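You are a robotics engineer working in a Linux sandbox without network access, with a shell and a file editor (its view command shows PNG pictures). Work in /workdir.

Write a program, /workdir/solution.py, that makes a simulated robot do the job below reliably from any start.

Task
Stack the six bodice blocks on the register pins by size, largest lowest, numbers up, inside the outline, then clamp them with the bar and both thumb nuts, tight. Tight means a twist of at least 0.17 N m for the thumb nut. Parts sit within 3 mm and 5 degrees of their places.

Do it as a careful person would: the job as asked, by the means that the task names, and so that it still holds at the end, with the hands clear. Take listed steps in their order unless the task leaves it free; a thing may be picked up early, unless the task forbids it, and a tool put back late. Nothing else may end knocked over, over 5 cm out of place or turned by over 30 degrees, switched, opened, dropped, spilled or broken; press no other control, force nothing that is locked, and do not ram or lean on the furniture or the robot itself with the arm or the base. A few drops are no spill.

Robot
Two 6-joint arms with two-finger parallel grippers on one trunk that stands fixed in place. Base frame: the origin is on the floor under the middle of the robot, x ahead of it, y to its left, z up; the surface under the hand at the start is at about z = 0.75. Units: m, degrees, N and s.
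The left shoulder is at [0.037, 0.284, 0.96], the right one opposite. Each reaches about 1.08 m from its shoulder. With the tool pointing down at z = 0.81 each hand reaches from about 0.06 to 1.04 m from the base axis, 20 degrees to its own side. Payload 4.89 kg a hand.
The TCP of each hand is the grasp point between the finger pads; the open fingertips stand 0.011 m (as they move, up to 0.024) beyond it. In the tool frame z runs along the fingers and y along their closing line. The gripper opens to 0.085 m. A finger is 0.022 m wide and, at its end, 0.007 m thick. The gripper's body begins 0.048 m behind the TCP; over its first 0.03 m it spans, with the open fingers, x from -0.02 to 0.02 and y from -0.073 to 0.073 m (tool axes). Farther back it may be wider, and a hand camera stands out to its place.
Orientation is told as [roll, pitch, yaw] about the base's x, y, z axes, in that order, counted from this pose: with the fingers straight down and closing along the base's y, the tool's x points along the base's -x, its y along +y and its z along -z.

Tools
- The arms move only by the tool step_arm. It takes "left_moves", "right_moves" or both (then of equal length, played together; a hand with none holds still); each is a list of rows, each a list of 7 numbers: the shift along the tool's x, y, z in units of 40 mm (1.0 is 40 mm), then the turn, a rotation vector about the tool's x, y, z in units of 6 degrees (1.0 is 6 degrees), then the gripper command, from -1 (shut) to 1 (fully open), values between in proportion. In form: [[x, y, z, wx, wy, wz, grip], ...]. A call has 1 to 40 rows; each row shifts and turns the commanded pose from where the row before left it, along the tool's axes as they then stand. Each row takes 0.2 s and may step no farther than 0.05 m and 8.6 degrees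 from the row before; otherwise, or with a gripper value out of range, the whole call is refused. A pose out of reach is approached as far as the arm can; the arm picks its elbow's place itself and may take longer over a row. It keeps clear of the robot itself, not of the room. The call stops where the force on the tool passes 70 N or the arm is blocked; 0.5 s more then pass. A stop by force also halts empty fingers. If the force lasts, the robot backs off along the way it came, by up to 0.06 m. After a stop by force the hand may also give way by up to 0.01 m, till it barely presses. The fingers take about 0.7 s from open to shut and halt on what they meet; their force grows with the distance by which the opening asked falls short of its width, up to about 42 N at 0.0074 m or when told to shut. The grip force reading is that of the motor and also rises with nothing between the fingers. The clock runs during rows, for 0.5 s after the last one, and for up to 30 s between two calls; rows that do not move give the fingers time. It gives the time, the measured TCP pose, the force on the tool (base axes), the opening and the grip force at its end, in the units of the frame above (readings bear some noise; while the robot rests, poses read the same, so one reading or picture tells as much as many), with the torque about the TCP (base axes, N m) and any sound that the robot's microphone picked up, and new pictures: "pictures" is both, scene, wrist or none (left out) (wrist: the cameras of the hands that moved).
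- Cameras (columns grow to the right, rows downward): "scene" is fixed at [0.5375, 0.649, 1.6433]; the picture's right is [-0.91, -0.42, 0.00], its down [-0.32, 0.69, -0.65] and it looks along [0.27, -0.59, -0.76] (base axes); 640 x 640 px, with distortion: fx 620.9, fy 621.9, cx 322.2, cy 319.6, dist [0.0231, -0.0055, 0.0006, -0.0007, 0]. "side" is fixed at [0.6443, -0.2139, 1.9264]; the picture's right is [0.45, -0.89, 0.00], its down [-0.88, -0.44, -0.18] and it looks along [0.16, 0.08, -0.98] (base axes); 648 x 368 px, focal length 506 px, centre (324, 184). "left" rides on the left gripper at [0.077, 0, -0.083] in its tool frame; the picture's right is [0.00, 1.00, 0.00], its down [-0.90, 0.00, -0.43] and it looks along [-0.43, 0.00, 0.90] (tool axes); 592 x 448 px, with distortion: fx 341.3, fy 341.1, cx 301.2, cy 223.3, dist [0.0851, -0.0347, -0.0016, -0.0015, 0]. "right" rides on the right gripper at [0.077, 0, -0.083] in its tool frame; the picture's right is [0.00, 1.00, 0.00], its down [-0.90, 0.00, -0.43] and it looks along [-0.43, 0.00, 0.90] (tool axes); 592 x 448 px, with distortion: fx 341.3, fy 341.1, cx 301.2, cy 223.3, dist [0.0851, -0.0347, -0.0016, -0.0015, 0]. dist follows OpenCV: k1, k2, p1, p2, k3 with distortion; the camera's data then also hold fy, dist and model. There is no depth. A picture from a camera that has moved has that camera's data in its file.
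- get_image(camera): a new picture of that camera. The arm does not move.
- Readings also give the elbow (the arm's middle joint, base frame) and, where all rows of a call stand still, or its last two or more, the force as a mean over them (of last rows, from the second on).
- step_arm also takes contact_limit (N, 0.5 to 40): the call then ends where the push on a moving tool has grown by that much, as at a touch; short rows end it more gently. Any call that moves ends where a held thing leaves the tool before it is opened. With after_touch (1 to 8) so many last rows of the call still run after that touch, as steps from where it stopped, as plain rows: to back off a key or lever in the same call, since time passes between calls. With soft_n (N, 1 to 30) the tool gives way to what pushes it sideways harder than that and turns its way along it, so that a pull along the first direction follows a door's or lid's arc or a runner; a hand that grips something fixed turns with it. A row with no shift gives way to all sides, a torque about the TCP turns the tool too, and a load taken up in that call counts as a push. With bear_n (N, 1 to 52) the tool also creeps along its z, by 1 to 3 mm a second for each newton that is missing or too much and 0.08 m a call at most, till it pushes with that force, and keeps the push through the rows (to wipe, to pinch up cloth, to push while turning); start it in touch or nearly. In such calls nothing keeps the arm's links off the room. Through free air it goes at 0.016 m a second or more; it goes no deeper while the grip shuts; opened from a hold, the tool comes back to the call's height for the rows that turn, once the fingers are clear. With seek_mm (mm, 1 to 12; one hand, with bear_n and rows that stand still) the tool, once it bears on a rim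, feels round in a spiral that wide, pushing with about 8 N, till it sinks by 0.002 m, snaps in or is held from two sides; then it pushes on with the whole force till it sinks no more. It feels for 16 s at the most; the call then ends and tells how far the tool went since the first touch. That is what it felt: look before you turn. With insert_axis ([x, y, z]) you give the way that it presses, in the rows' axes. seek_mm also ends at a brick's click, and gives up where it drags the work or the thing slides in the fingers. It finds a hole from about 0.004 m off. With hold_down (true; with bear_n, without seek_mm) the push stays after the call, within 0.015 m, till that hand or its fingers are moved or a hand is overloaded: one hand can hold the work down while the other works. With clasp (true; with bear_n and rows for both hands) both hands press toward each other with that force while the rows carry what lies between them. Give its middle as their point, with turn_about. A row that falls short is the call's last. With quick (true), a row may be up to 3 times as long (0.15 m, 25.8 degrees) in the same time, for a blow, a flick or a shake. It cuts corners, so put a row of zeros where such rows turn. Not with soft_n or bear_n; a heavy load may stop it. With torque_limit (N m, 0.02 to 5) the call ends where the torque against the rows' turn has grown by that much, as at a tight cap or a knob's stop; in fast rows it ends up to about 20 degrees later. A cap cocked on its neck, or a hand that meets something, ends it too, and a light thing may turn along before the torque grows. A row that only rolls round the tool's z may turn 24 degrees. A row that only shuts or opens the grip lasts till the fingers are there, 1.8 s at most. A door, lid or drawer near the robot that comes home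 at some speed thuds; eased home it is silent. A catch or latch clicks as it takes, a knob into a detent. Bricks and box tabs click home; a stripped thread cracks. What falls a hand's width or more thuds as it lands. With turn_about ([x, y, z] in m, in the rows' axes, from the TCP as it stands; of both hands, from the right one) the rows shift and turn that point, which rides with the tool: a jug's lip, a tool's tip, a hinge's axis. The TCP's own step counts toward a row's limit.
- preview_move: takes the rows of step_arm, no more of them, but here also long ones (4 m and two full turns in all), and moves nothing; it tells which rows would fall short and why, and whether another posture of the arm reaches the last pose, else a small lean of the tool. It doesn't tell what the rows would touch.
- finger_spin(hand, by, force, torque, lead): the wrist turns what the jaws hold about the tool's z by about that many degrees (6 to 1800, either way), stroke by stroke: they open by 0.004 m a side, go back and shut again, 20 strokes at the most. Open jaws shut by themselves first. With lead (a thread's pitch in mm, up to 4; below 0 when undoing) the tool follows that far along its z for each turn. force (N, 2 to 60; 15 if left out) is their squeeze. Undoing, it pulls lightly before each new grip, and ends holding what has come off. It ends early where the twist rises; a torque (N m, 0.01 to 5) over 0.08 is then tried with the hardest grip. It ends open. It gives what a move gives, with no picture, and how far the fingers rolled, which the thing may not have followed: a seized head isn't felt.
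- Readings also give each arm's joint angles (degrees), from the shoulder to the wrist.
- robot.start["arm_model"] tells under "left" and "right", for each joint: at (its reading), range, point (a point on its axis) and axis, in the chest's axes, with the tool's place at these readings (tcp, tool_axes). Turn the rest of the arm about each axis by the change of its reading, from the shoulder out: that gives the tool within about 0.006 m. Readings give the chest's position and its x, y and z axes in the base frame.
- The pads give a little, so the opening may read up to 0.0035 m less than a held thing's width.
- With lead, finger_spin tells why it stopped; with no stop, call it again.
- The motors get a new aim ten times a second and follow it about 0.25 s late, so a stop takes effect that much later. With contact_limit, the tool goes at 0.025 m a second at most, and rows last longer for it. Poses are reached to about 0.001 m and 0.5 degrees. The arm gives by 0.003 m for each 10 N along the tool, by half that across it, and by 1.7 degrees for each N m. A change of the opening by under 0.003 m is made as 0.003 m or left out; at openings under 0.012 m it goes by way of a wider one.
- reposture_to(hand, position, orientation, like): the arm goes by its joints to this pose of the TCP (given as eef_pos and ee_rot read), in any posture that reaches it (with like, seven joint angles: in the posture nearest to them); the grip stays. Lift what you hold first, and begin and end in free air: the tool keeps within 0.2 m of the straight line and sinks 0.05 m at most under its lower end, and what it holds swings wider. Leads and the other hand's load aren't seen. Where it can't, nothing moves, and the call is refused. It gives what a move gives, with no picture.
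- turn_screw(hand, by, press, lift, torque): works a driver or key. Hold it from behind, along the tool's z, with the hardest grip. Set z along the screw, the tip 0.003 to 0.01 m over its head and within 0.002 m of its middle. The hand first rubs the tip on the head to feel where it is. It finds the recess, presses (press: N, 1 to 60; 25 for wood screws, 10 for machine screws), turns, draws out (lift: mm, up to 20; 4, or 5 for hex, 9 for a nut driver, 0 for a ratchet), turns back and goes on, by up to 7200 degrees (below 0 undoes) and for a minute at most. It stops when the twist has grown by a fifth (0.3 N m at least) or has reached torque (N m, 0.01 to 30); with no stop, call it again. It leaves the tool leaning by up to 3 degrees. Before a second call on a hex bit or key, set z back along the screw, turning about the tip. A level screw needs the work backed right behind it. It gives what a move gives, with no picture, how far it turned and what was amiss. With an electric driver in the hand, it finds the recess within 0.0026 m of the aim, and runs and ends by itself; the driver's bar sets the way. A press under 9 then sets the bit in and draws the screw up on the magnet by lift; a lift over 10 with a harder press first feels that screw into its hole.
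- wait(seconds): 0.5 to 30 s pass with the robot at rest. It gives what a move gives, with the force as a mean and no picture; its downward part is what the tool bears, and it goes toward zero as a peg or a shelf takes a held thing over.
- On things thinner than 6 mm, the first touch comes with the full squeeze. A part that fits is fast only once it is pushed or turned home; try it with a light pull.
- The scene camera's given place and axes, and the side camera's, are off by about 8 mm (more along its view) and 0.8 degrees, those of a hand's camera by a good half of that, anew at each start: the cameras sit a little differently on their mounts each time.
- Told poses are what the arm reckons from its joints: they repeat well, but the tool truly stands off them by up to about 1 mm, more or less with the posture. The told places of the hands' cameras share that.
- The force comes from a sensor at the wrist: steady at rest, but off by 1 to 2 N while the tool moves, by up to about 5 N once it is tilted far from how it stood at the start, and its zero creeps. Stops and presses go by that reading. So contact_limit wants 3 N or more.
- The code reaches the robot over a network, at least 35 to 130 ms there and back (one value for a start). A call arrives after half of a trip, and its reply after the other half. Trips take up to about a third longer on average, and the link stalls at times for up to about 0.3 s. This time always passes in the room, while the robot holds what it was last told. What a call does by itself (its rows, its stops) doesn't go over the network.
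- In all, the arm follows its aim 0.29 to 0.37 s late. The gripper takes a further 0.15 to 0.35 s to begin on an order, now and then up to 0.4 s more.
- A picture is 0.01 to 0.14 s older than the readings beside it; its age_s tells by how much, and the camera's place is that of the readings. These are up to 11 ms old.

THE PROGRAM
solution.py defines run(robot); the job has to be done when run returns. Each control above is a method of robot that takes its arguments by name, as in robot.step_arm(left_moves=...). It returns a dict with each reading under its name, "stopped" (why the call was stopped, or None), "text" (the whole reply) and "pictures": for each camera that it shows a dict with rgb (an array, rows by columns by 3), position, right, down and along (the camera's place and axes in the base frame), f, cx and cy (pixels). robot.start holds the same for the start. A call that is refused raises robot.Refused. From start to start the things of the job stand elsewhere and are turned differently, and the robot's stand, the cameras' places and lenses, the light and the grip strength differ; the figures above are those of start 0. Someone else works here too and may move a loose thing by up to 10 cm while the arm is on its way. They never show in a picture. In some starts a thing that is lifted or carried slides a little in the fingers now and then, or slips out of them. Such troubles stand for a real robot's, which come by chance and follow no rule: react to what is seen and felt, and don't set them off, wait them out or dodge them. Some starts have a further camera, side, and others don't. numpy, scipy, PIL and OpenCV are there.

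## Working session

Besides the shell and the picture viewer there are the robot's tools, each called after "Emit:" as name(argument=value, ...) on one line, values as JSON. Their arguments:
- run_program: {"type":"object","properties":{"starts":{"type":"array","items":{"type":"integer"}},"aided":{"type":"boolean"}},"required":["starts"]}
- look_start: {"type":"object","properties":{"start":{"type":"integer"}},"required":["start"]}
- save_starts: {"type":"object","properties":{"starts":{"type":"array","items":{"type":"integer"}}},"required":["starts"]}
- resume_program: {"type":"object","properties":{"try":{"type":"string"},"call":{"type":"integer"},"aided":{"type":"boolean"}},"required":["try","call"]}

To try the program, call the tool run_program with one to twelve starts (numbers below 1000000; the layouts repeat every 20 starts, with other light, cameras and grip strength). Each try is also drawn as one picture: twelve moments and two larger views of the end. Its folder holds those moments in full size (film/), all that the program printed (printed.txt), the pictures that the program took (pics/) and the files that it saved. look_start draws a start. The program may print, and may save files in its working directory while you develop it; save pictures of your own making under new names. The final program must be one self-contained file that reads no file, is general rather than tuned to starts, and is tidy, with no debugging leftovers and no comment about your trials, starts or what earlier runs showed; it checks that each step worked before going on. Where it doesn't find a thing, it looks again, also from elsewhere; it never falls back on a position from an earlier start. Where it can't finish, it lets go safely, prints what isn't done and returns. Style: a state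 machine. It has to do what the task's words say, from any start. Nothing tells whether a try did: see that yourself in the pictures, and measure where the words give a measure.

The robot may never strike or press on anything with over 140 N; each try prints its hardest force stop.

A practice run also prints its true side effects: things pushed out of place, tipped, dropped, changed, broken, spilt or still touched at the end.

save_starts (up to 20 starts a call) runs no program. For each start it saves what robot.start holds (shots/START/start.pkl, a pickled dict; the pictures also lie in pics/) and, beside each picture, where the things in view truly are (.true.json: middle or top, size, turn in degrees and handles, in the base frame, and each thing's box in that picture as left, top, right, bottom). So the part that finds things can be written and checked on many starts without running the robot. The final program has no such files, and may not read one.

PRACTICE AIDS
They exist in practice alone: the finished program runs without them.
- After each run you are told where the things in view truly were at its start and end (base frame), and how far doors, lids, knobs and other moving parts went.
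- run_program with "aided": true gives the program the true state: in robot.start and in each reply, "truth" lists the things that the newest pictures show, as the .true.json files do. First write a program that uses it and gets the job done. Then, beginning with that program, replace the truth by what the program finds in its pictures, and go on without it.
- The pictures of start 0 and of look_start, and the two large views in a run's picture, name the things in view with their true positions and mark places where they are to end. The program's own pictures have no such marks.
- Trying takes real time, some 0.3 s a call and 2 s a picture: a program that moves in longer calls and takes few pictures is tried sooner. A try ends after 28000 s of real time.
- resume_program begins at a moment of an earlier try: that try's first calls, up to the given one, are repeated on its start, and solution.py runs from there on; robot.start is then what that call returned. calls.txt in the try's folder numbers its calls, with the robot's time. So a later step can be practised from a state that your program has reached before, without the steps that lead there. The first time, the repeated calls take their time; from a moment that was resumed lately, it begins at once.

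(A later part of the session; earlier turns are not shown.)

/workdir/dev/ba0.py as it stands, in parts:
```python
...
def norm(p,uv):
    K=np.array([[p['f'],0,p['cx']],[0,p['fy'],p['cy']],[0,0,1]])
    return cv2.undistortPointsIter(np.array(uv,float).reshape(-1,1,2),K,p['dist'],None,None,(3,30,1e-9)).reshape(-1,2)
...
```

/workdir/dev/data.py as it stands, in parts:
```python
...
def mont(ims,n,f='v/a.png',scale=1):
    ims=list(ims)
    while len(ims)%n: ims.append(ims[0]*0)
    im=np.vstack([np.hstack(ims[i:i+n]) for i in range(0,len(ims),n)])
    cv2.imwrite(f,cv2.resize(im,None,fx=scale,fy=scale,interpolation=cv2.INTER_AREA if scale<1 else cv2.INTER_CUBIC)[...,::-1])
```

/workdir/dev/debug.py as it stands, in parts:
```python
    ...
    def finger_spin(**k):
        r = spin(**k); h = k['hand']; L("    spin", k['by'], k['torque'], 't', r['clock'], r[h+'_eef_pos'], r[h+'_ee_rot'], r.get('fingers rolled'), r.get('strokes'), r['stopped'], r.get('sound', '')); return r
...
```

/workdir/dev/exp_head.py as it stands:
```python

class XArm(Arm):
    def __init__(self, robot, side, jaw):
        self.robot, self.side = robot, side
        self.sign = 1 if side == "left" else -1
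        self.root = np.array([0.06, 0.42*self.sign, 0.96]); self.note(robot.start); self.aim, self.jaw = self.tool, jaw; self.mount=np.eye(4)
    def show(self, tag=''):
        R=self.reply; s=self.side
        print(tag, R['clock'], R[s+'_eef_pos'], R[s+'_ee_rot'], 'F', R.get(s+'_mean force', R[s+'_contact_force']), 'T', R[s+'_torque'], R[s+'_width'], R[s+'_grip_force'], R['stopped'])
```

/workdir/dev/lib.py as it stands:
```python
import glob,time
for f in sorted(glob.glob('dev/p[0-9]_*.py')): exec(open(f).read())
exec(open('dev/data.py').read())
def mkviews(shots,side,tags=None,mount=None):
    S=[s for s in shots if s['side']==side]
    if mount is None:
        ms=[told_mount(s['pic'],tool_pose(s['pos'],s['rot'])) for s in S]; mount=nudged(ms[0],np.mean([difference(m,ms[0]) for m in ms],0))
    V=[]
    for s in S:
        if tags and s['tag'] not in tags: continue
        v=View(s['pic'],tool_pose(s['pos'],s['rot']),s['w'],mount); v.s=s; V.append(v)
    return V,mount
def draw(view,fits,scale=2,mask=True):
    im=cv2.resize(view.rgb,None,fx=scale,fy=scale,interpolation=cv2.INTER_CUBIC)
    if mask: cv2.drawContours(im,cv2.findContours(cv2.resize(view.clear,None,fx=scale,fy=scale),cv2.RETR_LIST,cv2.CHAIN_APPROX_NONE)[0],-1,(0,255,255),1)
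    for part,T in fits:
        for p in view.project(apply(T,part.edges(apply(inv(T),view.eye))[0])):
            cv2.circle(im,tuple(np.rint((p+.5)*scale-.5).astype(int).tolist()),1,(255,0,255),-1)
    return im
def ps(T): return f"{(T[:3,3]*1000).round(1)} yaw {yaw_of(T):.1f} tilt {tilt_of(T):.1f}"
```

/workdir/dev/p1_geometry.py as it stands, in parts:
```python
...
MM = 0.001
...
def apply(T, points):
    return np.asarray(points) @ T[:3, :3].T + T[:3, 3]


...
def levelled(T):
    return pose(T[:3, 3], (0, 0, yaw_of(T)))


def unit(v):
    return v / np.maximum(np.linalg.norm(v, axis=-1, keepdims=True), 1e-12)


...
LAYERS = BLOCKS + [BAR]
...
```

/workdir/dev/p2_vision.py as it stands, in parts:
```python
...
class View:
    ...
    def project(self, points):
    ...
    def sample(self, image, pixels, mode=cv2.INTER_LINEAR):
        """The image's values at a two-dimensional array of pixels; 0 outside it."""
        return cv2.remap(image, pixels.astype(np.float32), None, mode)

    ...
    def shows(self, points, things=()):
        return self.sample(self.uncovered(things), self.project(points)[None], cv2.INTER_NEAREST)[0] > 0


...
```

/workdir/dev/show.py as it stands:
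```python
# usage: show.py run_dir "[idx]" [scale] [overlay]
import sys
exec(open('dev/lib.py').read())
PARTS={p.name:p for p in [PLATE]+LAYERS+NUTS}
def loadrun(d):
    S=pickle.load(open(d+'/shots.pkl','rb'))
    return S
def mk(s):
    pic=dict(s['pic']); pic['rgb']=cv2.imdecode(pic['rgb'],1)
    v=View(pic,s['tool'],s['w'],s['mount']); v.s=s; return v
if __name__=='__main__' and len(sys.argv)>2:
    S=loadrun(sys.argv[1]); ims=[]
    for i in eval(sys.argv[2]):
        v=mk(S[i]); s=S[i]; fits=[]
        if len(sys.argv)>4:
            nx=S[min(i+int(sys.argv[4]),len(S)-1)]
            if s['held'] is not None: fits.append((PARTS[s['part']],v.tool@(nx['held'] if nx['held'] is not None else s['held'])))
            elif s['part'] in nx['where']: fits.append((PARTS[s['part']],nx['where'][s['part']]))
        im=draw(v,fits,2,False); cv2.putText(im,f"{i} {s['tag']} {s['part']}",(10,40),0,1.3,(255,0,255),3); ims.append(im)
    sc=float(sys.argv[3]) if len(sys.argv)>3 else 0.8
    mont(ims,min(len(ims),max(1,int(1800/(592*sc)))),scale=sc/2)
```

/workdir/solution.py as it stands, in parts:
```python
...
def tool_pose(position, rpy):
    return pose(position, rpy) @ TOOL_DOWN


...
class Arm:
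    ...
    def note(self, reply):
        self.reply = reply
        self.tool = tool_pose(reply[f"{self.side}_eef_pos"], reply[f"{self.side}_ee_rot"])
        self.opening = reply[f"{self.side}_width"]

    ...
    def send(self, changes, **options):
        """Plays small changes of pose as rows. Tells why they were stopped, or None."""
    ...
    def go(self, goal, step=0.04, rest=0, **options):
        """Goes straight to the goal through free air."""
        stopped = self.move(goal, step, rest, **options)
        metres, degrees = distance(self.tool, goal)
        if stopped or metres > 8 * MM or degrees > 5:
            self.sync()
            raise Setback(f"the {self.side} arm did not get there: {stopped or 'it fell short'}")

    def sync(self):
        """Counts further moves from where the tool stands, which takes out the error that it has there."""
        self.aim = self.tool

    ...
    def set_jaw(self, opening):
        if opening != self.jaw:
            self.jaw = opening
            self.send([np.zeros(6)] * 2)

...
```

Emit:
resume_program(try="runs/016_start106", call=251, aided=true)

```text
start 106: the program ran to its end; ended at 728 s after 55 calls; force stops 0; side effects: none; picture: runs/017_start106/film.png
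truly, at the start (base frame, m): register plate middle [0.815, 0.093, 0.785], turned -92.0 degrees; bodice block middle [0.909, 0.329, 0.77], turned -92.0 degrees; bodice block middle [0.829, -0.05, 0.77], turned -92.0 degrees; bodice block middle [0.91, 0.241, 0.77], turned -88.0 degrees; bodice block middle [0.827, -0.234, 0.77], turned -91.0 degrees; bodice block middle [0.905, 0.426, 0.77], turned -87.0 degrees; bodice block middle [0.826, -0.138, 0.77], turned -87.0 degrees; clamp bar middle [0.803, 0.289, 0.771], turned 1.0 degrees; thumb nut middle [0.702, 0.006, 0.761], turned -158.0 degrees; thumb nut middle [0.723, -0.188, 0.766], turned 124.0 degrees; top rail middle [0.738, -0.425, 0.772], turned -90.0 degrees; binding reel middle [0.841, -0.342, 0.786], turned 0.0 degrees; binding reel middle [0.841, -0.396, 0.786], turned 0.0 degrees; reel parts board middle [0.798, -0.45, 0.758], turned -90.0 degrees; binding reel middle [0.841, -0.45, 0.786], turned 0.0 degrees; nut parts board middle [0.798, -0.142, 0.758], turned -90.0 degrees
truly, at the end (base frame, m): register plate middle [0.815, 0.093, 0.785], turned -92.0 degrees; bodice block middle [0.823, 0.092, 0.769], turned -92.0 degrees; bodice block middle [0.822, 0.093, 0.775], turned -92.0 degrees; bodice block middle [0.822, 0.094, 0.781], turned -93.0 degrees; bodice block middle [0.821, 0.094, 0.787], turned -92.0 degrees; bodice block middle [0.821, 0.096, 0.793], turned -92.0 degrees; bodice block middle [0.82, 0.096, 0.799], turned -92.0 degrees; clamp bar middle [0.813, 0.102, 0.806], turned -92.0 degrees; thumb nut middle [0.785, 0.104, 0.817], turned 107.0 degrees; thumb nut middle [0.723, -0.188, 0.766], turned 124.0 degrees; bar parts board middle [0.877, 0.33, 0.758], turned -89.0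 degrees; nut parts board middle [0.798, -0.142, 0.758], turned -90.0 degrees; top rail middle [0.738, -0.425, 0.772], turned -90.0 degrees; end knob middle [0.738, -0.568, 0.769], turned -90.0 degrees; back pattern piece middle [1.119, -0.13, 0.751], its own corners [[0.966, -0.076, 0.75], [1.032, -0.257, 0.75], [1.335, -0.088, 0.753], [1.335, -0.063, 0.753]], 100% lying open; grading ruler middle [1.172, -0.029, 0.751], turned -98.0 degrees
131.0 the twist at the wrist rose to the torque asked for [150.0]
shut 700.0 [0.7856, 0.1039, 0.8392] [-0.1, 0.2, 99.9] F [-0.18, -0.31, 0.75] T [0.05, 0.01, -0.03] 0.0239 21.9 None
108.0 [158.0] -0.05 0.0239 | 116.0 [166.0] -0.04 0.0239 | 123.9 [174.0] -0.04 0.0239 | 120.0 [170.0] 0.0 0.0239 | 116.1 [166.0] 0.0 0.0239 | 112.0 [162.0] 0.0 0.0239 | 107.7 [158.0] 0.0 0.0239 | 103.9 [154.0] 0.0 0.0239 | 99.8 [150.0] 0.0 0.0239 | 96.1 [146.0] 0.01 0.0239 | 91.9 [142.0] 0.0 0.0239 | 88.0 [138.0] 0.01 0.0239 | 83.8 [134.0] 0.02 0.0239 | 79.9 [130.0] 0.02 0.0239 | 75.8 [126.0] 0.04 0.0239 | 72.1 [123.0] 0.04 0.0239 | 68.1 [122.0] 0.04 0.0236 | 64.1 [120.0] 0.06 0.0236 | 60.2 [117.0] 0.07 0.0236 | 56.2 [115.0] 0.11 0.0236 | 52.0 [112.0] 0.12 0.0236 | 48.3 [109.0] 0.15 0.0236 | 44.3 [107.0] 0.13 0.0239 | 40.3 [107.0] 0.1 0.0239 | 35.9 [107.0] 0.08 0.0239 |
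```

```bash
cd /workdir && tail -1 runs/017_start106/calls.txt; cat dev/p[123]_*.py dev/exp_head.py > solution.py && cat >> solution.py <<'EOF'
def nut(robot):
    r=robot.get_image(camera='left')
    return [t['yaw'] for t in r.get('truth') or [] if t['name']=='thumb nut' and t['centre'][2]>0.8]
def run(robot):
    a=XArm(robot,'left',0.038)
    for by,tq in [(300,0.19),(300,0.19),(150,0.3),(150,0.3),(150,0.3),(150,0.3),(150,0.19),(150,0.19)]:
        a.note(robot.finger_spin(hand='left',by=by,lead=0.01,torque=tq)); a.sync()
        print(by,tq,a.reply['clock'],a.reply['fingers rolled'], (a.reply['stopped'] or '')[:20], nut(robot))
    for speed in (8,24,2):
        T=tool_pose([0.7855,0.104,0.8393],(0,0,100))
        a.set_jaw(0.036); a.go(T,rest=2); a.set_jaw(0)
        for k in range(3):
            r=a.send([np.r_[0,0,0,0,0,np.radians(speed)]]*(48//speed),torque_limit=0.3)
            print(speed,a.reply['left_ee_rot'][2], nut(robot), a.reply['left_torque'][2], r)
        a.sync()
    a.set_jaw(0.038)
EOF
```

```text
306 728.2 s step_arm
```

Emit:
resume_program(try="runs/017_start106", call=306, aided=true)

```text
start 106: the program ran to its end; ended at 917 s after 44 calls; force stops 0; side effects: none; picture: runs/018_start106/film.png
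truly, at the start (base frame, m): register plate middle [0.815, 0.093, 0.785], turned -92.0 degrees; bodice block middle [0.909, 0.329, 0.77], turned -92.0 degrees; bodice block middle [0.829, -0.05, 0.77], turned -92.0 degrees; bodice block middle [0.91, 0.241, 0.77], turned -88.0 degrees; bodice block middle [0.827, -0.234, 0.77], turned -91.0 degrees; bodice block middle [0.905, 0.426, 0.77], turned -87.0 degrees; bodice block middle [0.826, -0.138, 0.77], turned -87.0 degrees; clamp bar middle [0.803, 0.289, 0.771], turned 1.0 degrees; thumb nut middle [0.702, 0.006, 0.761], turned -158.0 degrees; thumb nut middle [0.723, -0.188, 0.766], turned 124.0 degrees; top rail middle [0.738, -0.425, 0.772], turned -90.0 degrees; binding reel middle [0.841, -0.342, 0.786], turned 0.0 degrees; binding reel middle [0.841, -0.396, 0.786], turned 0.0 degrees; reel parts board middle [0.798, -0.45, 0.758], turned -90.0 degrees; binding reel middle [0.841, -0.45, 0.786], turned 0.0 degrees; nut parts board middle [0.798, -0.142, 0.758], turned -90.0 degrees
truly, at the end (base frame, m): register plate middle [0.815, 0.093, 0.785], turned -92.0 degrees; bodice block middle [0.823, 0.092, 0.769], turned -92.0 degrees; bodice block middle [0.822, 0.093, 0.775], turned -92.0 degrees; bodice block middle [0.822, 0.094, 0.781], turned -93.0 degrees; bodice block middle [0.821, 0.094, 0.787], turned -92.0 degrees; bodice block middle [0.821, 0.096, 0.793], turned -92.0 degrees; bodice block middle [0.82, 0.096, 0.799], turned -92.0 degrees; clamp bar middle [0.813, 0.102, 0.806], turned -92.0 degrees; thumb nut middle [0.785, 0.104, 0.817], turned 97.0 degrees; thumb nut middle [0.723, -0.188, 0.766], turned 124.0 degrees; bar parts board middle [0.877, 0.33, 0.758], turned -89.0 degrees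; nut parts board middle [0.798, -0.142, 0.758], turned -90.0 degrees; top rail middle [0.738, -0.425, 0.772], turned -90.0 degrees; end knob middle [0.738, -0.568, 0.769], turned -90.0 degrees; back pattern piece middle [1.119, -0.13, 0.751], its own corners [[0.966, -0.076, 0.75], [1.032, -0.257, 0.75], [1.335, -0.088, 0.753], [1.335, -0.063, 0.753]], 100% lying open; grading ruler middle [1.172, -0.029, 0.751], turned -98.0 degrees
300 0.19 740.6 0.0 the twist at the wri [105.0]
300 0.19 753.8 0.0 the twist at the wri [105.0]
150 0.3 764.5 150.0  [102.0]
150 0.3 783.0 150.0  [101.0]
150 0.3 808.0 150.0  [101.0]
150 0.3 825.4 150.0  [100.0]
150 0.19 847.4 21.0 the twist at the wri [100.0]
150 0.19 860.0 0.0 the twist at the wri [100.0]
8 52.2 [100.0] 0.08 None
8 4.0 [99.0] 0.07 None
8 -43.9 [99.0] 0.02 None
24 52.3 [99.0] 0.07 None
24 4.2 [99.0] 0.05 None
24 -44.1 [99.0] 0.03 None
2 52.4 [98.0] 0.09 None
2 4.3 [98.0] 0.08 None
2 -43.7 [97.0] 0.03 None
```

```bash
cd /workdir && cat > dev/t11.py <<'EOF'
import sys; sys.argv=sys.argv[:1]
exec(open('dev/show.py').read())
ims=[]
for run in ('016_start115','016_start119'):
    S=loadrun('runs/'+run)
    homes={}
    for s in S:
        if s['tag']=='place' and s['part'] not in homes: homes[s['part']]=levelled(s['where'][s['part']])
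    for p in LAYERS:
        H=homes[p.name]; H[2,3]=0.767
        best=None
        for s in S:
            if p.name in s['placed'] and s['tag'] in('find','check','pick','tighten','place'):
                cam=s['tool']@s['mount']; d=H[:3,3]-cam[:3,3]
                v=None
                if unit(d)@cam[:3,2]<0.75: continue
                sc=np.linalg.norm(d)/abs(unit(d)[2])
                if best is None or sc<best[0]:
                    v=mk(s)
                    if v.shows(apply(H,np.array([[0,-.03,0],[0,.04,0],[0.02,0,0]]))).all(): best=(sc,v)
        if best is None: ims.append(np.zeros((390,240,3),np.uint8)); continue
        v=best[1]
        x,y=np.meshgrid(np.arange(-30,50,1/3),np.arange(75,-55,-1/3))
        im=v.sample(v.rgb,v.project(apply(H,np.dstack([x,y,0*x])*MM))).copy()
        for gx in range(-30,50,10): im[:,(gx+30)*3]=im[:,(gx+30)*3]*0.8 if gx else (255,0,0)
        for gy in range(-50,75,10): im[(75-gy)*3]=im[(75-gy)*3]*0.8 if gy else (255,0,0)
        cv2.polylines(im,[np.rint(np.c_[p.outline[:,0]/MM+30,75-p.outline[:,1]/MM]*3).astype(np.int32)],True,(0,0,255))
        ims.append(im)
mont(ims,7,scale=1)
EOF
python3 dev/t11.py
```

```text
(no output)
```

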